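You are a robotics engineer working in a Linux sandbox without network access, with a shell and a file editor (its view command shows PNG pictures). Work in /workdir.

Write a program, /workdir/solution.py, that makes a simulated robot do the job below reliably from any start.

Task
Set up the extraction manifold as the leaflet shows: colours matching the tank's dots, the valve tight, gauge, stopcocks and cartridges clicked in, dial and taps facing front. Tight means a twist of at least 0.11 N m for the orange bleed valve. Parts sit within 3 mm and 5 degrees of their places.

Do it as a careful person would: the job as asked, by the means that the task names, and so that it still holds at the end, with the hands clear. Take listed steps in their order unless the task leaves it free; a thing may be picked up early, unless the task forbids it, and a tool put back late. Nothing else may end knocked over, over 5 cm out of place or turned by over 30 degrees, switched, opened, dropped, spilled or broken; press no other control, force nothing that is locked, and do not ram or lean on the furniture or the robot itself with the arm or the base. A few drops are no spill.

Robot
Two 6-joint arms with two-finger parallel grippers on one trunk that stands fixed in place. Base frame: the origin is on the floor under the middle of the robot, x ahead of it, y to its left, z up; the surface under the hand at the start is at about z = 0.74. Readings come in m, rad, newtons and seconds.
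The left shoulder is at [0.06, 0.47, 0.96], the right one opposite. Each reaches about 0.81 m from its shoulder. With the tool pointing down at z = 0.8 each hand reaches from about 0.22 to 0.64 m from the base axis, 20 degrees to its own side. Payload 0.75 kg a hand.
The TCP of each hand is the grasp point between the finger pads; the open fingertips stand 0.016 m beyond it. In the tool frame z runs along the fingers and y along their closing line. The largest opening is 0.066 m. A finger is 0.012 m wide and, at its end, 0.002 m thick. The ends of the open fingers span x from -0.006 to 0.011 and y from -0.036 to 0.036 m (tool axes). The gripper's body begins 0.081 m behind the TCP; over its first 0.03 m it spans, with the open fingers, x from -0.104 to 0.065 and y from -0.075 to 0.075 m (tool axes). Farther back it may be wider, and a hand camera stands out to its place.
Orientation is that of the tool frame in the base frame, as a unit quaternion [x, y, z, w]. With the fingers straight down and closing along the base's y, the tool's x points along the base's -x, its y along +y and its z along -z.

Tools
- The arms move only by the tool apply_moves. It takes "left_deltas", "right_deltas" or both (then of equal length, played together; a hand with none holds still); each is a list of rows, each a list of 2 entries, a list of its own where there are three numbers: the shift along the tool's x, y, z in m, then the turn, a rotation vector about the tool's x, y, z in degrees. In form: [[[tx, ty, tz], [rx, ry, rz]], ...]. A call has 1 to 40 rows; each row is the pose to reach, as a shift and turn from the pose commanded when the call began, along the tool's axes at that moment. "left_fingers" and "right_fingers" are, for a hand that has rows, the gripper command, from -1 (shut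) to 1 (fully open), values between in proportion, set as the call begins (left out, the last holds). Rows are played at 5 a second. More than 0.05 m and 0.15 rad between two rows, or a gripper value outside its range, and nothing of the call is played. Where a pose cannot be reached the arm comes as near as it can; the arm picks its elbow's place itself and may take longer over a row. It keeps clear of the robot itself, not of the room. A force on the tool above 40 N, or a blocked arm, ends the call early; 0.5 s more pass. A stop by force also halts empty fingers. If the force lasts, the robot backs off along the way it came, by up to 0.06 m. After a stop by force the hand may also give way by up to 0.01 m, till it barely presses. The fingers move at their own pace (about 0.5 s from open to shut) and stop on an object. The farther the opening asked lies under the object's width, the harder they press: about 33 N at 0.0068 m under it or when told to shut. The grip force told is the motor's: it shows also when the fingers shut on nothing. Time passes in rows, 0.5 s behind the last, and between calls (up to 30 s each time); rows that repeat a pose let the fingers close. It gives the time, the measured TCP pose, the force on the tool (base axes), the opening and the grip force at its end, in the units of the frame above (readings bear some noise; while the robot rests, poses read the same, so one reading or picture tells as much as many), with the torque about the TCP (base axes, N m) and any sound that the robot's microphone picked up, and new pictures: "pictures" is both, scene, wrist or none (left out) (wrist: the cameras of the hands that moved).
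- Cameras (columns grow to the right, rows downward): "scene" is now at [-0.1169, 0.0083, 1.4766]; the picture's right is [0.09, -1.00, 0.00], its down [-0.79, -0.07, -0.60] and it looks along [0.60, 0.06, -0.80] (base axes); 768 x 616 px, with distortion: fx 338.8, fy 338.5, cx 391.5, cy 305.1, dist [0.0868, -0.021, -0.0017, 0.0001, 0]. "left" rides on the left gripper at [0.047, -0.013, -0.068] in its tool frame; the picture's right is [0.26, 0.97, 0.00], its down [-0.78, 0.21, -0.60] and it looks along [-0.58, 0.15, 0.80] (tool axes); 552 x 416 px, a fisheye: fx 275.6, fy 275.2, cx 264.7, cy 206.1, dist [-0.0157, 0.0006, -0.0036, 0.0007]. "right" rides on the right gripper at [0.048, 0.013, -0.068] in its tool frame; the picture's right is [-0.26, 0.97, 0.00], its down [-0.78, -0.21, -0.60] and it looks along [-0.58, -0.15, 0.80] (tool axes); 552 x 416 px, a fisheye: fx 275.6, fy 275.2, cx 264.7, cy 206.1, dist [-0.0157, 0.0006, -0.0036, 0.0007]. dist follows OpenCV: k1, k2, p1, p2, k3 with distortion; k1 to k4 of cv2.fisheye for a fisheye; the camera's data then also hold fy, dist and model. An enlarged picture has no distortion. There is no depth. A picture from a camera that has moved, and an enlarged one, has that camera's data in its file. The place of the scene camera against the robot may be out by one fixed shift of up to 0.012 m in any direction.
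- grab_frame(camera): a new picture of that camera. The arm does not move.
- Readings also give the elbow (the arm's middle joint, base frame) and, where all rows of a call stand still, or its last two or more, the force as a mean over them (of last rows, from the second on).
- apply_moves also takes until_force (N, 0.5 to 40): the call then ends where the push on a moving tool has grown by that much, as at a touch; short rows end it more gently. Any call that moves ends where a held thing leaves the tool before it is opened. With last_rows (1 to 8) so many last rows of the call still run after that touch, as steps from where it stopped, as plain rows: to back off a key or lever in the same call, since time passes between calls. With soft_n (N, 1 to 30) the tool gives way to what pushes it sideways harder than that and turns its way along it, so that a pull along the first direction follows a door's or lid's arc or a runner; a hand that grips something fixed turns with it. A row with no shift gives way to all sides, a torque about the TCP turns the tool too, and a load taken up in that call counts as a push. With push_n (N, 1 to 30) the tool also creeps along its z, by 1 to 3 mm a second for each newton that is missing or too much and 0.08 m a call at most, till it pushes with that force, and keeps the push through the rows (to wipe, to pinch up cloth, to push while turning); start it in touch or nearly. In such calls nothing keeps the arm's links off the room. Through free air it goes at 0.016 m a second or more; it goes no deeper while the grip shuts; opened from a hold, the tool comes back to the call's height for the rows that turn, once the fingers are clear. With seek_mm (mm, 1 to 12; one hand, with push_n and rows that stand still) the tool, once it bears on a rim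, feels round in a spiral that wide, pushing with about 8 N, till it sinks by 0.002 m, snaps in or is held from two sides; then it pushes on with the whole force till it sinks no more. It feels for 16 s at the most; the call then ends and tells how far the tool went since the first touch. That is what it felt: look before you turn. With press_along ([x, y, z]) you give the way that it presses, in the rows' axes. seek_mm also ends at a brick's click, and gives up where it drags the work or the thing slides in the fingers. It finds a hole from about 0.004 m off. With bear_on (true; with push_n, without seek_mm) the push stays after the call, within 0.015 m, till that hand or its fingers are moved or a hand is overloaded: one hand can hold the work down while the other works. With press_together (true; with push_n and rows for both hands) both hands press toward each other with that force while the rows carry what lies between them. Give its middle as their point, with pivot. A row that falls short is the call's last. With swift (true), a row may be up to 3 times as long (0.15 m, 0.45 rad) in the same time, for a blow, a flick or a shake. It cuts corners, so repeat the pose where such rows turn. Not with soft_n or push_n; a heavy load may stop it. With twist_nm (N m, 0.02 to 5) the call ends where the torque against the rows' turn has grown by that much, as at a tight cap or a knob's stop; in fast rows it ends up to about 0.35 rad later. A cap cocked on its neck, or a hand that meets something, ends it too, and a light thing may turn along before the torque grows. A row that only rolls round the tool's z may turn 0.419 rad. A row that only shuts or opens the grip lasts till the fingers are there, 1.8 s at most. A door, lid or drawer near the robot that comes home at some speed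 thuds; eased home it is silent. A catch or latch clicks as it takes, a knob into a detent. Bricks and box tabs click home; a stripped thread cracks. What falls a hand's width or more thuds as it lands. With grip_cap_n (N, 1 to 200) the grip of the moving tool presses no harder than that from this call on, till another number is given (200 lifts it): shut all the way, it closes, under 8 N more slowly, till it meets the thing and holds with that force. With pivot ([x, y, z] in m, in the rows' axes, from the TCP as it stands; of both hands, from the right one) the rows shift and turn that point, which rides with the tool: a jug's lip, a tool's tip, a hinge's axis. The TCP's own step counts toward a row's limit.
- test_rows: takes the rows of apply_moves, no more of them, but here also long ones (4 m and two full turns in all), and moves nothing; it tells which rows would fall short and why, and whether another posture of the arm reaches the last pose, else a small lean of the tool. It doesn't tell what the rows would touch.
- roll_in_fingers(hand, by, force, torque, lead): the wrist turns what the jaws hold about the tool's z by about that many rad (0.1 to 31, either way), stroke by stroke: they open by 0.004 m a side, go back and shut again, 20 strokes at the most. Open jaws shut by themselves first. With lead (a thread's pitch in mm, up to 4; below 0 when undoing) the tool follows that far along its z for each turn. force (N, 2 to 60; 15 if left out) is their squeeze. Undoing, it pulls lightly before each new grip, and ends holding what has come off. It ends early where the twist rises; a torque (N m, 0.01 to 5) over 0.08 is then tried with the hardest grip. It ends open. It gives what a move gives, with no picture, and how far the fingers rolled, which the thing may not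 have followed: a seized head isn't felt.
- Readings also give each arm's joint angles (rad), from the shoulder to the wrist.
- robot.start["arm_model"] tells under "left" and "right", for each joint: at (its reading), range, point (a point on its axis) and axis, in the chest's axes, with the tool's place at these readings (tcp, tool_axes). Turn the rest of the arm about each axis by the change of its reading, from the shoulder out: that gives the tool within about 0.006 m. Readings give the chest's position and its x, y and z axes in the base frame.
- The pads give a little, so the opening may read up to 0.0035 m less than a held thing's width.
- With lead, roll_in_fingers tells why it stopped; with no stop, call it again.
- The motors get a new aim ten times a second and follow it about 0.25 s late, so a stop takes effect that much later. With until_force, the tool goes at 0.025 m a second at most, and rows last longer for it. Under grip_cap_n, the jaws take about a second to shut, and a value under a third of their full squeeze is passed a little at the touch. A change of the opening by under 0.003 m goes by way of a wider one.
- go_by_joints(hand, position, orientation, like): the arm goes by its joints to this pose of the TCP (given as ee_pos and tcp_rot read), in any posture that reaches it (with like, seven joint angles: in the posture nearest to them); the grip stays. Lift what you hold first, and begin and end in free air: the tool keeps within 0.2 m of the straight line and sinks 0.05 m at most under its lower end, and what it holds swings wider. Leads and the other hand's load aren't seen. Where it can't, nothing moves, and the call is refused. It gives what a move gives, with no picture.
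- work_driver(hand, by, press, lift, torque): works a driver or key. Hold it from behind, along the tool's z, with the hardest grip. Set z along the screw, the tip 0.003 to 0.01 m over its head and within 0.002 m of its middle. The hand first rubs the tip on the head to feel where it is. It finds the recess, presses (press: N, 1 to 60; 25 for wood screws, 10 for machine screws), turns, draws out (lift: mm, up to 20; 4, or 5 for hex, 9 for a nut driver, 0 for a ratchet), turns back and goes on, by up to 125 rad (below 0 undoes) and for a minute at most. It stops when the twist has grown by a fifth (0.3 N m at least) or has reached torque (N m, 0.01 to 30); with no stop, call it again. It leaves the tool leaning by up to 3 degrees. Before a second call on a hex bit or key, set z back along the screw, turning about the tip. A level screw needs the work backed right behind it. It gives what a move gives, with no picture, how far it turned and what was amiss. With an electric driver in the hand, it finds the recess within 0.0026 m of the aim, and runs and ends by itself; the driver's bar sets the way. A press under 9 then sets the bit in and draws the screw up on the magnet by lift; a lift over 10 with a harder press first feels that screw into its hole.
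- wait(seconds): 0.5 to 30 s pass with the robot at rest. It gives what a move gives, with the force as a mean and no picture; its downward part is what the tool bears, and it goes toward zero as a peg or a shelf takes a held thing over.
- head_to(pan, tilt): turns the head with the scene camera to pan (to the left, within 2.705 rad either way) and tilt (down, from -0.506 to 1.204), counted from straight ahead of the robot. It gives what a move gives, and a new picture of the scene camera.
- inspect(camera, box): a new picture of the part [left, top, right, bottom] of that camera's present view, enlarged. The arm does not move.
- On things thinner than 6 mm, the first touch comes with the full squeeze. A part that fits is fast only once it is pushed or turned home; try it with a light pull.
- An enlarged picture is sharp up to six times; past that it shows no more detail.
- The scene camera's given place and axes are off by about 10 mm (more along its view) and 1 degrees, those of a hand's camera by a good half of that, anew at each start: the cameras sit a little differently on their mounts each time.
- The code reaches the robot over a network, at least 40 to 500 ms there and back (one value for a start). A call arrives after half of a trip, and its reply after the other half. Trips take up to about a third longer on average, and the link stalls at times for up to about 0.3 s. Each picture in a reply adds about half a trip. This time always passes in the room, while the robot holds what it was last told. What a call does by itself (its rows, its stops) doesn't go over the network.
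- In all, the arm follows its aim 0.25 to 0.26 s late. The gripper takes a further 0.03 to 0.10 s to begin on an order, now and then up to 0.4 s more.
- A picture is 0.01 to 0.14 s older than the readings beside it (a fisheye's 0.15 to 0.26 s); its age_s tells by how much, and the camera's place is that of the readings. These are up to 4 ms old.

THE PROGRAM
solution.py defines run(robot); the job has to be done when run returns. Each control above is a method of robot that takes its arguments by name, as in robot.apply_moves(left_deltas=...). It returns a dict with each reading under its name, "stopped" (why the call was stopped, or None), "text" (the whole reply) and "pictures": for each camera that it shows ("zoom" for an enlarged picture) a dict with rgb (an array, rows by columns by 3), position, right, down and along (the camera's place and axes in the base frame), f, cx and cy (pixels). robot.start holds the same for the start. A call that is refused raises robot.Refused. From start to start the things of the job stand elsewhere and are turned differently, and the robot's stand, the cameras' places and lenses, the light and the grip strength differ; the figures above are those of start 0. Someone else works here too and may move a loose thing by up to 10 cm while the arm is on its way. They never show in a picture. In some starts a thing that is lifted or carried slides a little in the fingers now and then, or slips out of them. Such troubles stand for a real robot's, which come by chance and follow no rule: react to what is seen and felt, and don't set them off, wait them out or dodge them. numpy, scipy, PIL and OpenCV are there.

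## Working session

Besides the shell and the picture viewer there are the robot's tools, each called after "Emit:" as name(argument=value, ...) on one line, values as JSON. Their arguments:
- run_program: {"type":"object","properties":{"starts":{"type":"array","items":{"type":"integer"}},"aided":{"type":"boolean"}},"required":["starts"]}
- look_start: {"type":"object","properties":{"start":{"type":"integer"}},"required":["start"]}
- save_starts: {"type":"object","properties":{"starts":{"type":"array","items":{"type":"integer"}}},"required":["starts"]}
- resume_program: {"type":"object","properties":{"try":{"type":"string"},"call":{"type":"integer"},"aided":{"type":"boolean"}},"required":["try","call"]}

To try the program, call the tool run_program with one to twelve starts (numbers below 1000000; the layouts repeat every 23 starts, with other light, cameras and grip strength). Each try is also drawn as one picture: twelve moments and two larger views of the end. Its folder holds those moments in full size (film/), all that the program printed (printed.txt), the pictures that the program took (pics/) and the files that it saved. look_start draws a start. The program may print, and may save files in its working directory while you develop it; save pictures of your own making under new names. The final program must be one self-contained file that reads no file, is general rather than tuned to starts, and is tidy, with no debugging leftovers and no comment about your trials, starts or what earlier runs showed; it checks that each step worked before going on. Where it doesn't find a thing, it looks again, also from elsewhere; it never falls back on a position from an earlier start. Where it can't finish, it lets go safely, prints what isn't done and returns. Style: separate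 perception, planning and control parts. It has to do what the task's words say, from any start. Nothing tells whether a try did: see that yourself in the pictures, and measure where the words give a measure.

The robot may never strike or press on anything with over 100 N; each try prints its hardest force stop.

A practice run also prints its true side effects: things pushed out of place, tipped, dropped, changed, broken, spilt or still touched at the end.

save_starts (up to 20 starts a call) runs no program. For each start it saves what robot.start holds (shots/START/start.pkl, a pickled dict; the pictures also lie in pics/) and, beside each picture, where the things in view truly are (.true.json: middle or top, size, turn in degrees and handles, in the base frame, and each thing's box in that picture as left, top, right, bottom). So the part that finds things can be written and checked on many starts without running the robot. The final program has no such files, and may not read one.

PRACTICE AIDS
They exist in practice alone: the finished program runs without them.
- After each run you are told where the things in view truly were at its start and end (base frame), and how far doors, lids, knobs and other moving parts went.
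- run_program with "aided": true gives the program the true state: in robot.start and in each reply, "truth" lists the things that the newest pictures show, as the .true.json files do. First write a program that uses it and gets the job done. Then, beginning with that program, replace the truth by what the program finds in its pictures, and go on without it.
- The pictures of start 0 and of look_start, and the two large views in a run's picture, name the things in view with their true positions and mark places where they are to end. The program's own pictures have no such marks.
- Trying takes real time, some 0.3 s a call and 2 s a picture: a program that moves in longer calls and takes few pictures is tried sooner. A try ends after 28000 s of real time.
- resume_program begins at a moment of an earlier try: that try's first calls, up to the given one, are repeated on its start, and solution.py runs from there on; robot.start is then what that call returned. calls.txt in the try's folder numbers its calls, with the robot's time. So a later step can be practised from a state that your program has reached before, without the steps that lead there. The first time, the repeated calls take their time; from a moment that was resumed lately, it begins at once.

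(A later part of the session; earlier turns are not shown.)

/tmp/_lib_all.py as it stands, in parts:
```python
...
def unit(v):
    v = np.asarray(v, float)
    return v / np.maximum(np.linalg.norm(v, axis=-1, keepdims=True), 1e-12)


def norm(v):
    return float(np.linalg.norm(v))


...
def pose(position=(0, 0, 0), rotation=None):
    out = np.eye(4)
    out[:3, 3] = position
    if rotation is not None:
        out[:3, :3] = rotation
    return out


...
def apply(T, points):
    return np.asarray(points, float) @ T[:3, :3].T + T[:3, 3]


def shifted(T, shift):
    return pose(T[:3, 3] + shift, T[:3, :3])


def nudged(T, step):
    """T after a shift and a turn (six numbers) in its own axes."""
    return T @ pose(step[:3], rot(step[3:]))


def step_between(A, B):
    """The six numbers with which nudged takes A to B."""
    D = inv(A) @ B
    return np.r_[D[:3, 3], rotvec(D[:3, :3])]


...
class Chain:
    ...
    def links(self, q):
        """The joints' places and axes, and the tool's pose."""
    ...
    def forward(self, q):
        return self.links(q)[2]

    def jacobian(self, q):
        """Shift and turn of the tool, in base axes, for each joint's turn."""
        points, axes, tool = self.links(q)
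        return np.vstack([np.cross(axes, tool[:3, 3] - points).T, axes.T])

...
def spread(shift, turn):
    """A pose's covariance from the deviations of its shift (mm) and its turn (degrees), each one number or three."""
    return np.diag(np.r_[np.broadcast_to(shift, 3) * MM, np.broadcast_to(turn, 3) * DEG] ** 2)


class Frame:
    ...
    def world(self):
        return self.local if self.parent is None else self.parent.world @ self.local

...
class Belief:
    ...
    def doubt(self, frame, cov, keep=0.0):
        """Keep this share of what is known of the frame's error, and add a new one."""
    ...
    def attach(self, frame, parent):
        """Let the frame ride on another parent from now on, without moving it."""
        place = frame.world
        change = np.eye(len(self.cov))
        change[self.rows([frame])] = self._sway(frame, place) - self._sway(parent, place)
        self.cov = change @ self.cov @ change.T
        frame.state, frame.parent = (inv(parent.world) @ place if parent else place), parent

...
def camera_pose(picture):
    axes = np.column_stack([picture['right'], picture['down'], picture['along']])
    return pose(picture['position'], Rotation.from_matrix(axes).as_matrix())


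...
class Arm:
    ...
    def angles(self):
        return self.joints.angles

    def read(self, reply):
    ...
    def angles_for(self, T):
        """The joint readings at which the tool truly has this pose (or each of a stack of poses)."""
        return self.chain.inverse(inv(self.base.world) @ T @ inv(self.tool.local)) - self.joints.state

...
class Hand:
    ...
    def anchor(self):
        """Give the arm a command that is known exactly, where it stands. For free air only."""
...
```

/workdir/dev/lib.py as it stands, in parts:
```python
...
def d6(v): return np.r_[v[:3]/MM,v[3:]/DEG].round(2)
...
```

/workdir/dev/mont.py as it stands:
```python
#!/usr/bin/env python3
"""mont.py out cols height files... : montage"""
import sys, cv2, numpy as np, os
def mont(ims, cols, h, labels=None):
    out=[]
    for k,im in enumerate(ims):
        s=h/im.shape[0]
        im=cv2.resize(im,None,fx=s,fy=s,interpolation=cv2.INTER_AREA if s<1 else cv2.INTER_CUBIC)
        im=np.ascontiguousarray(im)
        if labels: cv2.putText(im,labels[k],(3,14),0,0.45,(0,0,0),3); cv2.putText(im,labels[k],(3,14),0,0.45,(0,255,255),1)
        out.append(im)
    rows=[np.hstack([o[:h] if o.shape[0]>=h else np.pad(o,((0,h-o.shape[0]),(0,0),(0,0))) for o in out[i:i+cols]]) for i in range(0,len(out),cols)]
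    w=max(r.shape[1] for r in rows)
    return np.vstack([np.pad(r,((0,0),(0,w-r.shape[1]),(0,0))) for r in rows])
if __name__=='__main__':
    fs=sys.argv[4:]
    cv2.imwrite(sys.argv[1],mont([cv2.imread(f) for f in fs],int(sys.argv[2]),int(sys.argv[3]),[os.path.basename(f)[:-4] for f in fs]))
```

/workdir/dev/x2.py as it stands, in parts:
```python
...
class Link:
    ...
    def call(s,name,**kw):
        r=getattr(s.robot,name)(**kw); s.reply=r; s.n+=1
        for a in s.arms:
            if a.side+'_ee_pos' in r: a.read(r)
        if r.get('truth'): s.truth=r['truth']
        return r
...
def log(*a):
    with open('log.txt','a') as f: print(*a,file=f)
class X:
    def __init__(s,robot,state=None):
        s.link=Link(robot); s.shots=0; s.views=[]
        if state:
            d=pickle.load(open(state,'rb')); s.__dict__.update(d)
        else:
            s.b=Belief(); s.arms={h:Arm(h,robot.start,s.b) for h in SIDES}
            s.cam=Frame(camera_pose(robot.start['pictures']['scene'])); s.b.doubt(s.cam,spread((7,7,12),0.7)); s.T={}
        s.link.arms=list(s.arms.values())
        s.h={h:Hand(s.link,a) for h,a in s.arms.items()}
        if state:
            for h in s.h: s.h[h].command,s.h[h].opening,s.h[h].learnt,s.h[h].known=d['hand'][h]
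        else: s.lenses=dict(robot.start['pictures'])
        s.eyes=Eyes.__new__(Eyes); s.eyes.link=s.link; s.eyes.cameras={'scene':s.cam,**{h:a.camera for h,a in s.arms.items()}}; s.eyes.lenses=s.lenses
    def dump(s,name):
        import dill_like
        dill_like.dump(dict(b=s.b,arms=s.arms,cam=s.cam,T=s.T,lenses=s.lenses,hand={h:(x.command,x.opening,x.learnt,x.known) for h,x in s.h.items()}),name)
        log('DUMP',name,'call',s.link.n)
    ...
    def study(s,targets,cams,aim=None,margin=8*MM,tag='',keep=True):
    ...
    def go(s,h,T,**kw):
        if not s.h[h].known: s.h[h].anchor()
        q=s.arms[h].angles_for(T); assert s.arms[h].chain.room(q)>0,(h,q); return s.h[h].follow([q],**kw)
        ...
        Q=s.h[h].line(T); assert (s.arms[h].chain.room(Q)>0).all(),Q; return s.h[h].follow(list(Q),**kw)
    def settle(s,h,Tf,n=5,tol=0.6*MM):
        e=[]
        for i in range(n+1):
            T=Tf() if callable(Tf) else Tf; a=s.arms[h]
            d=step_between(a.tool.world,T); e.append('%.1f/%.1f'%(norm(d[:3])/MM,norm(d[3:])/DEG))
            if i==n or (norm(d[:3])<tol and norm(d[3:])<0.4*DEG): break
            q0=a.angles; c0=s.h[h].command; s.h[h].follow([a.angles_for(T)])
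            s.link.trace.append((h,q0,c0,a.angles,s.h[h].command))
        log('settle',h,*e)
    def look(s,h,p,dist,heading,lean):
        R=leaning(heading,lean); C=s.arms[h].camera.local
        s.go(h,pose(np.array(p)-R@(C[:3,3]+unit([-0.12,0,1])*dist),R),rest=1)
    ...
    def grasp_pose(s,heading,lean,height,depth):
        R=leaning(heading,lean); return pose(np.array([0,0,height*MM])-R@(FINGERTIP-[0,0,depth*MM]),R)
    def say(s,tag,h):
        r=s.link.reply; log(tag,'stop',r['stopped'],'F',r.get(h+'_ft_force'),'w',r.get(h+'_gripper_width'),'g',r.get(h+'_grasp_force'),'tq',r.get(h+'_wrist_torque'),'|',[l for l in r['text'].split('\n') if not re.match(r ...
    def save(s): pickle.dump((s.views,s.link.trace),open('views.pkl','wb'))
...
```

```bash
cd /workdir; cat runs/015_start0/log.txt
```

```text
A dt 1.1 [-3.1 -1.3 -6.9 -3.6 13.9  0.7] [0.65 1.06 1.46 2.3  1.58 1.29] diff [0.74 0.59 0.93] [-1.4 -1.  -0.7 -1.1 -0.6 -0.9  0.1 -0.5 -0.6 -1.6 -3.7 -3.1]
B dt 1.9 [-2.6 -1.7 -6.7 -3.  14.7  1.2] [0.7  0.51 0.93 1.86 1.7  1.98] diff [0.59 0.62 0.89] [-1.5 -2.3 -1.8 -1.8 -1.2 -1.1 -2.2 -0.5 -2.1 -1.3 -1.8 -2.2]
C dt 2.4 [-2.4 -1.2 -7.  -3.6 15.3  1.3] [0.75 0.73 0.85 1.63 1.66 1.25] diff [0.41 0.68 0.84] [-1.6 -2.5 -1.7 -0.7 -2.5 -0.6 -0.9 -0.3 -0.3 -0.8 -1.2 -0.9]
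D dt 1.8 [-2.7 -1.9 -6.7 -3.8 15.3  4.6] [0.17 0.25 0.27 1.95 2.   1.74] diff [0.16 0.29 0.31] [-1.7 -1.7 -1.7 -1.9 -1.7 -1.9 -2.2 -1.9 -2.1 -2.2 -1.3 -2.1]
E dt 1.7 [-2.9 -2.3 -5.4 -3.1 14.9  4.4] [1.24 0.92 1.57 1.96 1.54 2.08] diff [0.68 0.84 1.49] [-2.7 -1.5 -2.6 -2.2 -2.5 -2.4 -3.1 -2.   0.1 -1.9 -3.6 -3.4]
F dt 1.8 [-2.7 -1.7 -6.7 -4.  14.6  3.2] [0.19 0.27 0.17 2.21 1.98 1.38] diff [0.2  0.26 0.18] [-1.8 -1.5 -1.8 -2.3 -1.4 -1.6 -1.4 -1.4 -1.7 -2.  -1.9 -1.8]
G dt 2.2 [-2.5 -1.3 -6.8 -4.7 14.2  1.8] [0.51 0.46 0.39 1.34 1.14 2.07] diff [0.57 0.49 0.36] [-1.3 -1.6 -1.4 -2.1 -0.4 -0.8 -1.5 -1.6 -0.8 -1.1 -1.8 -1.7]
```

```bash
cd /workdir
cat > dev/src/h_hand.py <<'EOF'


# ======================================================================================
# Control
# ======================================================================================


class Hand:
    """Moves one arm.

    A joint follows its command only once that leads it by enough to overcome weight and friction. The lead is learnt,
    and a pose is met exactly by a last stroke in which every joint turns.
    """

    ROW_SHIFT, ROW_TURN = 0.04, 0.13
    LEAST = np.array([6, 8, 9, 11, 12, 10]) * 1e-3
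    STIFFNESS = np.array([43, 265, 227, 10, 37, 10])
    SCATTER = spread(0.25, 0.13)
    UNSURE = np.diag(np.tile([1.0, 3.5, 2.5, 1.5, 2.0, 1.0], 2) * 1e-3) ** 2

    def __init__(self, link, arm):
        self.link, self.arm, self.side, self.chain = link, arm, arm.side, arm.chain
        self.command, self.exact = arm.angles.copy(), False
        self.learnt, self.doubt = np.zeros(12), self.UNSURE.copy()
        self.opening = WIDEST

    def lead(self, q, way):
        """By how much the commands must lead joints that arrive at these angles turning this way (-1, 0 or 1 each)."""
        points, _, tool = self.chain.links(q)
        lever = math.hypot(*(0.3 * points[2] + 0.5 * points[3] + 0.2 * tool[:3, 3] - points[1])[:2])
        weight = 1e-3 * np.array([0, -3 - 45 * lever, -7, 0, -1, 0]) + self.learnt[:6]
        friction = 1e-3 * np.array([2.6, 3 + 40 * lever, 8, 3.5, 4, 3]) + self.learnt[6:]
        return weight + way * friction

    def way_to(self, q):
        return np.sign(q - self.arm.angles) * (np.abs(q - self.arm.angles) > self.LEAST / 4)

    def stroke(self, q):
        """A short move through free air to these joint readings."""
        before, way = self.arm.angles, self.way_to(q)
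        command = q + self.lead(q, way)
        T = self.chain.forward(command)
        reply = self.link.call('go_by_joints', hand=self.side, position=T[:3, 3].tolist(),
                               orientation=Rotation.from_matrix(T[:3, :3]).as_quat().tolist(),
                               like=np.insert(command, 2, 0.0).tolist())
        self.command, self.exact = command, not reply['stopped']
        turned = way * (self.arm.angles - before) > self.LEAST / 2
        if self.exact and turned.any() and np.abs(q - self.arm.angles).max() < 0.04:
            slope = np.hstack([np.eye(6), np.diag(way)])[turned]
            back = np.linalg.inv(self.chain.jacobian(q))[turned]
            noise = back @ self.SCATTER @ back.T
            gain = self.doubt @ slope.T @ np.linalg.inv(slope @ self.doubt @ slope.T + noise)
            self.learnt += gain @ (q - self.arm.angles)[turned]
            self.doubt += 0.002 * self.UNSURE - gain @ slope @ self.doubt
        return reply

    def run_up(self, goal, start):
        """The start, moved where needed so that every joint turns well on the way to the goal."""
        way = np.where(np.abs(goal - start) > self.LEAST / 6, np.sign(goal - start), np.where(goal > self.arm.angles, 1, -1))
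        return goal - way * np.maximum(np.abs(goal - start), 1.5 * self.LEAST)

    def arrive(self, T, back):
        """Bring the tool exactly to a pose nearby; if it needs a run-up, that begins so far back."""
        goal = self.arm.angles_for(T)
        start = self.arm.angles_for(shifted(T, back))
        ahead = goal - self.arm.angles
        if (np.abs(ahead) < self.LEAST).any() or ahead[1] * (goal - start)[1] < 0:
            self.stroke(self.run_up(goal, start))
        return self.stroke(goal)

    def play(self, commands, **options):
        """One call through these joint commands."""
        origin = self.chain.forward(self.command)
        steps = [step_between(origin, self.chain.forward(q)) for q in commands]
        rows = [[step[:3].tolist(), (step[3:] / DEG).tolist()] for step in steps]
        reply = self.link.call('apply_moves', **{f'{self.side}_deltas': rows}, **options)
        self.command = commands[-1].copy()
        if reply['stopped'] or 'push_n' in options:
            self.command, self.exact = self.arm.angles + self.lead(self.arm.angles, 0), False
        return reply

    def rows_through(self, aims, pace=1.0):
        """Joint commands, one for each row, that go through the aims."""
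        commands = [self.command]
        for aim in aims:
            count = 1
            while True:
                rows = np.linspace(commands[-1], aim, count + 1)
                poses = [self.chain.forward(row) for row in rows]
                size = max(max(norm(s[:3]) / self.ROW_SHIFT, norm(s[3:]) / self.ROW_TURN)
                           for s in map(step_between, poses, poses[1:])) / pace
                if size <= 1:
                    break
                count = max(count + 1, math.ceil(count * size))
            commands += list(rows[1:])
        return commands[1:]

    def follow(self, path, pace=1.0, rest=0, **options):
        """Take the joint readings through the path."""
        aims, q = [], self.arm.angles
        for goal in path:
            aims.append(goal + self.lead(goal, np.sign(goal - q) * (np.abs(goal - q) > self.LEAST / 4)))
            q = goal
        travel = min(1.0, norm(q - self.arm.angles) / 1.5)
        self.doubt = (1 - travel) * self.doubt + travel * self.UNSURE / 2
        commands = self.rows_through(aims, pace)
        commands += commands[-1:] * rest
        for k in range(0, len(commands), 30):
            reply = self.play(commands[k:k + 30], **options)
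            if reply['stopped']:
                break
        return reply

    def line(self, T, spacing=12 * MM):
        """Joint angles along the straight way from the tool's pose to this one."""
        here = self.arm.tool.world
        step = step_between(here, T)
        count = max(1, math.ceil(max(norm(step[:3]) / spacing, norm(step[3:]) / 0.1)))
        return self.arm.angles_for(np.array([nudged(here, step * k / count) for k in range(1, count + 1)]))

    def give(self, point, force):
        """How far a point that rides with the tool would have to be commanded to press with this force."""
        points, axes, _ = self.chain.links(self.arm.angles + self.arm.joints.state)
        J = np.cross(axes, apply(inv(self.arm.base.world), point) - points)
        return J.T @ (J @ force / self.STIFFNESS)

    def press(self, way, force, rows=5, **options):
        """Let the robot creep along the way until it presses with the force."""
        along = self.arm.tool.world[:3, :3].T @ unit(way)
        return self.play([self.command] * rows, push_n=force, press_along=along.tolist(), **options)

    def grip(self, opening, **options):
        self.opening = opening
        share = float(np.clip(2 * opening / WIDEST - 1, -1, 1))
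        return self.play([self.command] * 3, **{f'{self.side}_fingers': share}, **options)
EOF
python - <<'EOF'
import re
s=open('/workdir/dev/x2.py').read()
s=s.replace("for h in s.h: s.h[h].command,s.h[h].opening,s.h[h].learnt,s.h[h].known=d['hand'][h]","""for h in s.h:
                if isinstance(d['hand'][h],dict): s.h[h].__dict__.update(d['hand'][h])
                else: s.h[h].command=d['hand'][h][0]""")
s=s.replace("hand={h:(x.command,x.opening,x.learnt,x.known) for h,x in s.h.items()}","hand={h:{k:getattr(x,k) for k in ('command','opening','learnt','doubt','exact')} for h,x in s.h.items()}")
s=s.replace("if not s.h[h].known: s.h[h].anchor()","if not s.h[h].exact: s.h[h].stroke(s.arms[h].angles)")
a=s.index("    def settle"); b=s.index("    def look")
s=s[:a]+'''    def settle(s,h,Tf,back=np.array([0,0,0.012]),n=3,tol=0.45*MM,at=None):
        e=[]
        for i in range(n):
            T=Tf() if callable(Tf) else Tf; a=s.arms[h]
            s.h[h].arrive(T,back)
            T=Tf() if callable(Tf) else Tf
            p=np.zeros(3) if at is None else (inv(a.tool.world)@at.world)[:3,3]
            d=apply(a.tool.world,p)-apply(T,p); e.append((d/MM).round(1))
            if norm(d[:2])<tol and abs(d[2])<2*tol: break
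        log('settle',h,*e)
'''+s[b:]
open('/workdir/dev/x2.py','w').write(s)
EOF
cat runs/010_start0/log.txt; ls runs/010_start0 runs/009_start0; cat dev/dill_like.py; grep -l grasp_pose -r runs/*/ --include=*.py | head -3
```

```text
study 0 tray ['scene'] tray 0.83/253 red tube 0.39/28 yellow tube 0.43/28 green tube 0.39/28 surprise 4.3 1.2s
study 1 tank ['scene'] tank 0.88/481 surprise 5.4 0.7s
study 2 rack ['scene'] rack 0.91/141 surprise 1.4 0.3s
study 3 lid ['scene'] lid 0.92/222 surprise 1.5 0.4s
study 4 cal ['left'] tank 0.92/255 f 0.30/33 f 0.39/23 surprise 2.7 0.5s
study 5 cal ['left'] tank 0.94/251 f 0.41/22 f 0.89/18 surprise 3.6 0.2s
study 6 cal ['left'] tank 0.75/325 f 0.29/38 f 0.46/24 surprise 5.4 0.4s
study 7 cal ['right'] tank 0.89/274 f 0.55/22 f 0.84/31 surprise 2.0 0.5s
study 8 cal ['right'] tank 0.94/241 f 0.94/18 f 0.65/23 surprise 1.4 0.2s
study 9 cal ['right'] tank 0.81/337 f 0.91/22 f 0.85/34 surprise 0.9 0.2s
DUMP /workdir/dev/s0_cal.pkl call 23
settle right 2.1/0.3 2.0/0.1 1.6/0.3
study 10 pre ['right'] gauge 0.59/128 tray 0.83/70 f 1.00/28 f 1.00/26 surprise 2.0 0.5s
settle right 5.5/0.7 1.0/0.2 0.9/0.3 0.4/0.2
settle right 1.8/0.3 0.8/0.2 1.2/0.3 1.4/0.3 0.3/0.3
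grip stop None F [-4.8, -2.3, 5.1] w 0.0407 g 33.3 tq [0.14, -0.32, 0.02] | []
lift stop None F [-0.2, -0.2, -8.0] w 0.0407 g 32.8 tq [0.11, -0.37, 0.06] | []
inhand before [ 0.02  0.76  0.37  0.23 -0.16 -0.26]
study 12 held ['right', 'scene'] gauge 0.62/203 f 1.00/30 f 0.90/40 surprise 1.1 1.0s
inhand [ 0.06 -0.14  0.38 -0.16 -0.24 -0.13]
settle right 1.1/0.6 2.1/0.1 2.8/0.5 2.2/0.4
study 14 over ['right', 'scene'] gauge 0.57/198 tank 0.82/308 f 0.94/34 f 0.82/39 surprise 2.9 0.5s
settle right 6.8/0.7 4.1/0.3 4.6/0.7 1.4/0.2 1.1/0.2 1.0/0.0 1.1/0.2 3.2/0.2 0.6/0.0
study 16 over ['right', 'scene'] gauge 0.56/201 tank 0.80/293 f 1.00/33 f 0.85/40 surprise 2.1 0.5s
settle right 1.4/0.2 2.3/0.5 0.7/0.3 2.7/0.2 0.8/0.3 1.0/0.1 0.7/0.1 0.8/0.1 1.5/0.4
DUMP /workdir/dev/s0_gauge.pkl call 65
d=1 at [-0.22  0.05 -2.28 -0.09 -0.06  0.13] stop None F [2.9, 2.6, 4.4] w 0.0407 g 33.5 tq [-0.2, 0.31, -0.04] | []
d=-1 at [ 4.83  4.59  7.52  0.74 -0.54 -0.14] stop None F [-3.9, -4.9, -6.4] w 0.0407 g 33.0 tq [0.3, -0.23, 0.07] | []
d=-3 at [ 2.28  1.97  0.88  0.37 -0.55  0.06] stop None F [13.4, 12.0, 6.2] w 0.0407 g 32.9 tq [-0.21, 0.41, -0.08] | []
d=-5 at [ 2.57  2.17  0.98  0.38 -0.66  0.06] stop None F [-9.9, -9.0, 10.0] w 0.0407 g 32.8 tq [0.03, -0.05, -0.03] | []
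d=-7 at [ 2.58  2.25  0.98  0.48 -0.55  0.18] stop None F [-4.7, -4.6, 12.6] w 0.0407 g 32.6 tq [-0.28, 0.25, -0.04] | []
d=-9 at [ 3.17  2.87  0.89  0.59 -0.77  0.19] stop None F [1.7, 1.7, 15.6] w 0.0407 g 33.0 tq [-0.26, 0.45, -0.01] | []
d=-11 at [ 3.27  2.99  0.99  0.59 -0.87 -0.04] stop None F [0.0, -0.4, 17.0] w 0.0407 g 33.1 tq [-0.21, 0.4, -0.05] | []
d=-13 at [ 3.67  3.1   0.89  0.59 -0.99 -0.04] stop None F [-0.9, -0.3, 16.5] w 0.0407 g 33.1 tq [-0.3, 0.47, -0.06] | []
d=-15 at [ 4.67  3.19  0.5   0.72 -1.13 -0.03] stop None F [3.5, 2.9, 19.0] w 0.0407 g 32.8 tq [-0.32, 0.47, -0.04] | []
d=-18 at [ 7.76  3.41  0.12  0.95 -1.8  -0.01] stop None F [7.4, 7.6, 21.8] w 0.0407 g 32.5 tq [-0.32, 0.39, -0.06] | []
study 18 in ['right', 'scene'] gauge 0.34/198 tank 0.80/315 f 0.97/33 f 0.82/39 surprise 2.2 0.5s
[ 7.42  3.44  0.44  1.15 -1.62 -0.1 ]
study 20 out ['right', 'scene'] gauge 0.03/215 tank 0.80/318 f 0.00/0 f 0.00/0 surprise 2.4 1.3s
[ 8.49 -4.54 -9.3   0.3  -3.06 -0.58]
DUMP /workdir/dev/s0_g_done.pkl call 81
runs/009_start0:
calls.txt
film
film.png
fric.pkl
pics
printed.txt
solution.py

runs/010_start0:
calls.txt
film
film.png
log.txt
pics
printed.txt
solution.py
v000_tray.jpg
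v001_tank.jpg
v002_rack.jpg
v003_lid.jpg
v004_cal.jpg
v005_cal.jpg
v006_cal.jpg
v007_cal.jpg
v008_cal.jpg
v009_cal.jpg
v010_pre.jpg
v011_held.jpg
v012_held.jpg
v013_over.jpg
v014_over.jpg
v015_over.jpg
v016_over.jpg
v017_in.jpg
v018_in.jpg
v019_out.jpg
v020_out.jpg
views.pkl
import pickle
def dump(o,name): pickle.dump(o,open(name,'wb'))
runs/008_start0/solution.py
runs/010_start0/solution.py
```

```bash
cd /workdir; cat runs/010_start0/solution.py; python dev/mont.py /tmp/m.jpg 3 330 runs/010_start0/v010_pre.jpg runs/010_start0/v013_over.jpg runs/010_start0/v014_over.jpg
```

```text
import sys; sys.path.insert(0,'/workdir/dev')
from x2 import *
def run(robot):
    x=X(robot)
    try: go(x,robot)
    finally: x.save()
def go(x,robot):
    x.park('left'); x.park('right'); x.link.call('grab_frame',camera='scene'); x.from_truth()
    T=x.T; small=[n for n in T if n not in('table','tank','tray','rack','lid','blue cartridge')]
    x.study(['tray']+small,['scene'],tag='tray'); x.study(['tank'],['scene'],tag='tank'); x.study(['rack'],['scene'],tag='rack'); x.study(['lid'],['scene'],tag='lid')
    c=T['tank'].world[:3,3]
    for h,s in SIDES.items():
        for dy,dist,hd,ln in ((0.05,0.25,-0.6,0.5),(0.09,0.2,0.2,0.3),(0.1,0.22,-1.4,0.3)):
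            x.look(h,c+[0,s*dy,0.09],dist,s*hd,ln); x.study(['tank'],[h],tag='cal')
        x.park(h)
    x.dump('/workdir/dev/s0_cal.pkl')
    h='right'; g=T['gauge']; a=x.arms[h]; H=x.h[h]
    G=x.grasp_pose(0,0.15,39,4)
    up=lambda d:(lambda:shifted(g.world@G,EZ*d))
    x.go(h,up(0.08)()); x.line(h,up(0.035)()); x.settle(h,up(0.035),2)
    x.study([g,'tray'],[h],aim=apply(g.world,g.shape.hull),margin=0.02,tag='pre')
    x.settle(h,up(0.03),8); x.line(h,up(0)()); x.settle(h,up(0),8)
    H.grip(0); x.say('grip',h)
    x.b.attach(g,a.tool); x.b.doubt(g,spread(1.5,2),1.0)
    x.line(h,shifted(a.tool.world,EZ*0.09),rest=1); x.say('lift',h)
    log('inhand before',d6(step_between(inv(G),g.local)))
    x.study([g],[h,'scene'],tag='held'); log('inhand',d6(step_between(inv(G),g.local)))
    S=lambda:T['tank'].world@pose([0,-PORT_Y*MM,PORT_TOP*MM])
    site=lambda d:(lambda:shifted(S(),EZ*d)@inv(g.local))
    x.go(h,site(0.06)()); x.line(h,site(0.012)()); x.settle(h,site(0.008),3)
    aim=lambda:np.vstack([apply(g.world,g.shape.hull),apply(T['tank'].world,[[0,-PORT_Y*MM,0.035]])])
    x.study([g,'tank'],[h,'scene'],aim=aim(),margin=0.012,tag='over'); x.settle(h,site(0.004),8)
    x.study([g,'tank'],[h,'scene'],aim=aim(),margin=0.012,tag='over'); x.settle(h,site(0.003),8)
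    x.dump('/workdir/dev/s0_gauge.pkl')
    for d in (1,-1,-3,-5,-7,-9,-11,-13,-15,-18):
        Tt=site(d*MM)(); q=a.angles_for(Tt)
        H.follow([q],rest=1,free=False)
        x.say('d=%d at %s'%(d,d6(step_between(S(),g.world))),h)
    x.study([g,'tank'],[h,'scene'],aim=aim(),margin=0.012,tag='in'); log(d6(step_between(S(),g.world)))
    H.grip(0.06); x.b.attach(g,None); x.line(h,shifted(a.tool.world,EZ*0.06)); x.b.doubt(g,spread(1.5,2),1.0)
    x.study([g,'tank'],[h,'scene'],aim=aim(),margin=0.012,tag='out'); log(d6(step_between(S(),g.world)))
    x.dump('/workdir/dev/s0_g_done.pkl')
```

View /tmp/m.jpg

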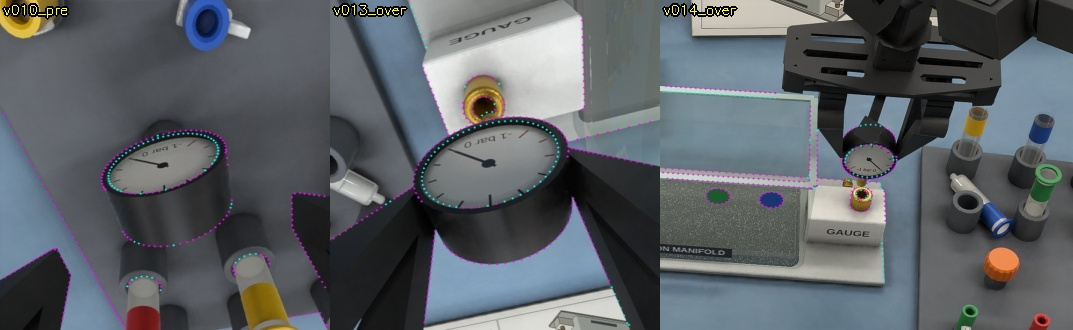

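```bash
cd /workdir; cat > solution.py <<'EOF'
import sys; sys.path.insert(0,'/workdir/dev')
from x2 import *
def run(robot):
    x=X(robot,'/workdir/dev/s0_cal.pkl')
    try: go(x,robot)
    finally: x.save()
def go(x,robot):
    T=x.T; h='right'; g=T['gauge']; a=x.arms[h]; H=x.h[h]
    G=x.grasp_pose(0,0.15,39,4)
    up=lambda d:(lambda:shifted(g.world@G,EZ*d))
    x.go(h,up(0.08)()); H.stroke(a.angles_for(up(0.035)()))
    x.study([g,'tray'],[h],aim=apply(g.world,g.shape.hull),margin=0.02,tag='pre')
    x.settle(h,up(0),back=EZ*0.03,n=1)
    H.grip(0); x.say('grip',h)
    x.b.attach(g,a.tool); x.b.doubt(g,spread(1.5,2),1.0)
    x.line(h,shifted(a.tool.world,EZ*0.09),rest=1); x.say('lift',h)
    S=lambda:T['tank'].world@pose([0,-PORT_Y*MM,PORT_TOP*MM])
    site=lambda d,o=0:(lambda:shifted(S(),EZ*d+o)@inv(g.local))
    x.go(h,site(0.05)()); H.stroke(a.angles_for(site(0.02)()))
    aim=lambda:np.vstack([apply(g.world,g.shape.hull),apply(T['tank'].world,[[0,-PORT_Y*MM,0.035]])])
    x.study([g,'tank'],[h,'scene'],aim=aim(),margin=0.012,tag='over'); x.settle(h,site(0.003),at=g)
    x.study([g,'tank'],[h,'scene'],aim=aim(),margin=0.012,tag='over'); x.dump('/workdir/dev/s0_gauge.pkl')
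    log('give',H.give(g.world[:3,3],-EZ)*1e3)
    for o,mode in (((0,0),0),((1.5,1.5),0),((-1.5,-1.5),0),((2,-2),0),((1.5,1.5),1),((-1.5,-1.5),1),((2,-2),1),((-2.5,2.5),1)):
        x.settle(h,site(0.001,np.r_[o,0]*MM),at=g); t=x.link.reply['t']
        way=unit(H.give(g.world[:3,3],-EZ)) if mode else -EZ
        r=H.press(way,9,rows=3,seek_mm=4)
        x.say('o=%s m%d dt %.1f at %s'%(o,mode,r['t']-t,d6(step_between(S(),g.world))),h)
        x.line(h,shifted(a.tool.world,EZ*0.03),rest=1); x.say('  up %s'%d6(step_between(S(),g.world)),h)
        if g.world[2,3]-S()[2,3]<0.005: break
EOF
```

```text
(no output)
```

Emit:
resume_program(try="010_start0", call=23)

```text
start 0: the program ran to its end; ended at 148 s after 53 calls; force stops 0; side effects: spe gauge is still touched; picture: runs/016_start0/film.png
truly, at the start (base frame, m): white tube rack middle [0.387, 0.41, 0.794], turned -91.0 degrees; cream manifold lid middle [0.624, 0.205, 0.764], turned -85.0 degrees; red collection tube middle [0.551, -0.299, 0.787], turned -94.0 degrees; yellow collection tube middle [0.558, -0.192, 0.787], turned -94.0 degrees; green collection tube middle [0.547, -0.353, 0.787], turned -94.0 degrees; blue collection tube middle [0.554, -0.245, 0.787], turned -94.0 degrees; red stopcock middle [0.376, -0.234, 0.766], turned -94.0 degrees; red extraction cartridge middle [0.487, -0.349, 0.786], turned -94.0 degrees; yellow stopcock middle [0.369, -0.342, 0.766], turned -94.0 degrees; yellow extraction cartridge middle [0.491, -0.295, 0.786], turned -94.0 degrees; green stopcock middle [0.379, -0.18, 0.766], turned -94.0 degrees; green extraction cartridge middle [0.494, -0.242, 0.786], turned -94.0 degrees; blue stopcock middle [0.394, -0.292, 0.765], turned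 147.0 degrees; blue extraction cartridge middle [0.515, -0.201, 0.759], turned -57.0 degrees; vacuum gauge middle [0.43, -0.319, 0.78], turned -94.0 degrees; orange bleed valve middle [0.437, -0.211, 0.765], turned -94.0 degrees
truly, at the end (base frame, m): white tube rack middle [0.387, 0.41, 0.794], turned -91.0 degrees; cream manifold lid middle [0.624, 0.205, 0.764], turned -85.0 degrees; red collection tube middle [0.551, -0.299, 0.787], turned -94.0 degrees; yellow collection tube middle [0.558, -0.192, 0.787], turned -94.0 degrees; green collection tube middle [0.547, -0.353, 0.787], turned -94.0 degrees; blue collection tube middle [0.554, -0.245, 0.787], turned -94.0 degrees; red stopcock middle [0.376, -0.234, 0.766], turned -94.0 degrees; red extraction cartridge middle [0.487, -0.349, 0.786], turned -94.0 degrees; yellow stopcock middle [0.369, -0.342, 0.766], turned -94.0 degrees; yellow extraction cartridge middle [0.491, -0.295, 0.786], turned -94.0 degrees; green stopcock middle [0.379, -0.18, 0.766], turned -94.0 degrees; green extraction cartridge middle [0.494, -0.242, 0.786], turned -94.0 degrees; blue stopcock middle [0.394, -0.292, 0.765], turned 147.0 degrees; blue extraction cartridge middle [0.515, -0.201, 0.759], turned -57.0 degrees; vacuum gauge middle [0.474, -0.104, 0.836], turned -83.0 degrees; orange bleed valve middle [0.437, -0.211, 0.765], turned -94.0 degrees
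```

```bash
cd /workdir; cat runs/016_start0/log.txt; tail -5 runs/016_start0/printed.txt
```

```text
study 0 pre ['right'] gauge 0.63/129 tray 0.87/68 f 1.00/28 f 1.00/25 surprise 3.3 0.4s
settle right [-0.   0.   0.1]
grip stop None F [2.4, 0.7, 8.8] w 0.0409 g 33.0 tq [-0.08, 0.41, -0.06] | []
lift stop None F [0.5, 0.2, -9.3] w 0.0409 g 32.7 tq [0.15, -0.36, 0.04] | []
study 2 over ['right', 'scene'] gauge 0.65/201 tank 0.71/310 f 1.00/31 f 0.82/38 surprise 3.1 0.9s
settle right [-0.1 -0.1 -0.3]
study 4 over ['right', 'scene'] gauge 0.64/201 tank 0.69/290 f 1.00/32 f 0.84/38 surprise 3.7 0.4s
DUMP /workdir/dev/s0_gauge.pkl call 16
give [-0.971  -0.3565 -1.6828]
settle right [ 0.6 -0.1  0.8] [-0.5 -0.4 -0.5] [1.1 1.3 3.4]
o=(0, 0) m0 dt 5.7 at [  0.91   0.67 -11.04   0.94  -1.93   0.07] stop stopped in row 3 (right hand): it sank and bears again, or is held from two sides; the commanded pose is now the measured one F [3.5, 4.5, 4.6] w 0.0409 g 33.1 tq [0.21, -0.12, 0.03] | ['the right tool went since the first touch: [-0.0029, -0.0022, -0.0121]', 'heard: snap', 'stopped in row 3 (right hand): it sank and bears again, or is held from two sides; the commanded pose is now the measured one']
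  up [-1.08 -0.02 10.09  0.52 -1.36  0.28] stop None F [-0.1, -0.6, -7.8] w 0.0409 g 33.2 tq [0.26, -0.26, 0.01] | ['heard: pop']
settle right [-0.1  0.3  0.2]
o=(1.5, 1.5) m0 dt 7.8 at [ -1.72   0.53 -11.48   0.98  -1.23  -0.66] stop stopped in row 3 (right hand): it sank and bears again, or is held from two sides; the commanded pose is now the measured one F [2.8, 2.6, 4.8] w 0.0409 g 33.0 tq [0.14, -0.06, -0.03] | ['the right tool went since the first touch: [-0.0045, -0.0028, -0.0122]', 'heard: snap', 'stopped in row 3 (right hand): it sank and bears again, or is held from two sides; the commanded pose is now the measured one']
  up [-3.93 -1.33 11.22  0.27 -0.66 -0.46] stop None F [1.1, 0.0, -7.5] w 0.0409 g 33.0 tq [0.23, -0.31, -0.01] | ['heard: pop']
settle right [0.3 0.4 0.4] [ 0.2 -0.   0.5]
o=(-1.5, -1.5) m0 dt 2.6 at [ -2.09   0.31 -11.51   0.39   0.01  -0.04] stop stopped in row 3 (right hand): it sank and bears again, or is held from two sides; the commanded pose is now the measured one F [4.2, 5.7, 5.5] w 0.0409 g 33.2 tq [0.12, -0.12, 0.0] | ['the right tool went since the first touch: [-0.0005, 0.0001, -0.0008]', 'heard: snap', 'stopped in row 3 (right hand): it sank and bears again, or is held from two sides; the commanded pose is now the measured one']
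  up [-4.5   0.16 14.45  0.27  0.35 -0.14] stop None F [-0.5, -0.4, -7.8] w 0.0409 g 32.7 tq [0.32, -0.21, 0.03] | ['heard: pop']
settle right [-0.1  0.2 -0.1]
o=(2, -2) m0 dt 6.1 at [  6.47   1.55 -11.53   0.29  -0.92  -0.27] stop stopped in row 3 (right hand): it sank and bears again, or is held from two sides; the commanded pose is now the measured one F [4.0, 4.5, 3.1] w 0.0404 g 32.5 tq [0.34, 0.06, 0.15] | ['the right tool went since the first touch: [0.0026, 0.0028, -0.0119]', 'stopped in row 3 (right hand): it sank and bears again, or is held from two sides; the commanded pose is now the measured one']
  up [ 4.57 -0.59 14.24  0.04 -0.66 -0.38] stop None F [0.6, 0.2, -8.2] w 0.0408 g 33.0 tq [0.22, -0.3, 0.06] | []
settle right [ 0.1 -0.1  0.2]
o=(1.5, 1.5) m1 dt 14.9 at [ -6.59  -0.05 -12.56   0.95  -1.45  -0.37] stop stopped in row 3 (right hand): it sank and bears again, or is held from two sides; the commanded pose is now the measured one F [-6.3, -6.7, -1.9] w 0.0406 g 33.0 tq [0.17, -0.3, 0.06] | ['the right tool went since the first touch: [-0.0089, -0.0027, -0.013]', 'heard: snap', 'stopped in row 3 (right hand): it sank and bears again, or is held from two sides; the commanded pose is now the measured one']
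  up [-8.1  -1.52 13.77  0.47 -1.25 -0.15] stop None F [-0.3, -0.4, -6.8] w 0.0406 g 32.7 tq [0.2, -0.3, 0.04] | ['heard: pop']
settle right [-0.1 -0.5 -0.4] [0.3 0.5 0.2] [ 0.2 -0.1 -0.1]
o=(-1.5, -1.5) m1 dt 17.2 at [-11.06 -14.77 -17.87   0.95  -1.59   0.27] stop stopped in row 3 (right hand): it sank and bears again, or is held from two sides; the commanded pose is now the measured one F [-7.4, -6.2, 0.0] w 0.0399 g 31.8 tq [0.24, -0.3, 0.01] | ['the right tool went since the first touch: [-0.0103, -0.0135, -0.0167]', 'stopped in row 3 (right hand): it sank and bears again, or is held from two sides; the commanded pose is now the measured one']
  up [-10.66 -15.71   8.83   0.23  -1.36   0.6 ] stop None F [1.5, 0.3, -8.0] w 0.0399 g 30.8 tq [0.22, -0.28, 0.02] | []
settle right [0.3 0.2 0.1]
o=(2, -2) m1 dt 7.1 at [ -9.62  -3.16 -26.76   0.76  -0.77  -0.54] stop stopped in row 3 (right hand): it sank and bears again, or is held from two sides; the commanded pose is now the measured one F [-9.2, -8.8, -2.2] w 0.0399 g 31.3 tq [0.21, -0.29, 0.09] | ['the right tool went since the first touch: [-0.0111, 0.0002, -0.0211]', 'stopped in row 3 (right hand): it sank and bears again, or is held from two sides; the commanded pose is now the measured one']
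  up [-8.84 -4.12  0.46  0.29 -0.79 -0.2 ] stop None F [-0.2, 0.8, -8.1] w 0.0399 g 31.4 tq [0.28, -0.3, 0.07] | []
```

```bash
cd /workdir
ls shots/0 shots/0/pics; cat > dev/ortho.py <<'EOF'
import sys; sys.path.insert(0,'/workdir/dev')
from x2 import *
ims=[]
for k in map(int,sys.argv[1:]):
    st=pickle.load(open(f'/workdir/shots/{k}/start.pkl','rb')); p=st['pictures']['scene']; C=camera_pose(p)
    xs,ys=np.meshgrid(np.arange(1.25,0.15,-0.0035),np.arange(0.8,-0.8,-0.0035),indexing='ij'); P=np.stack([xs,ys,0*xs+0.745],-1).reshape(-1,3)
    c=apply(inv(C),P); K=np.array([[p['f'],0,p['cx']],[0,p['f'],p['cy']],[0,0,1]])
    uv=cv2.projectPoints(c,np.zeros(3),np.zeros(3),K,np.array(p['dist'],float))[0].reshape(xs.shape+(2,)).astype(np.float32)
    im=cv2.remap(p['rgb'][:,:,::-1].copy(),uv,None,cv2.INTER_CUBIC)
    for x in np.arange(0.2,1.2,0.1): r=int((1.25-x)/0.0035); cv2.line(im,(0,r),(12,r),(0,0,255),1); cv2.line(im,(445,r),(460,r),(0,0,255),1); cv2.putText(im,'%.1f'%x,(13,r+3),0,0.3,(0,0,255))
    cv2.putText(im,str(k),(420,20),0,0.6,(0,0,255),2); ims.append(im)
while len(ims)%3: ims.append(ims[0]*0)
cv2.imwrite('/tmp/m.jpg',np.vstack([np.hstack(ims[i:i+3]) for i in range(0,len(ims),3)]))
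EOF
python dev/ortho.py 0 1 2 3 4 5 6 7 8 9 10 11
```

```text
shots/0:
pics
start.pkl

shots/0/pics:
000_left.json
000_left.png
000_left.true.json
000_right.json
000_right.png
000_right.true.json
000_scene.json
000_scene.png
000_scene.true.json
```

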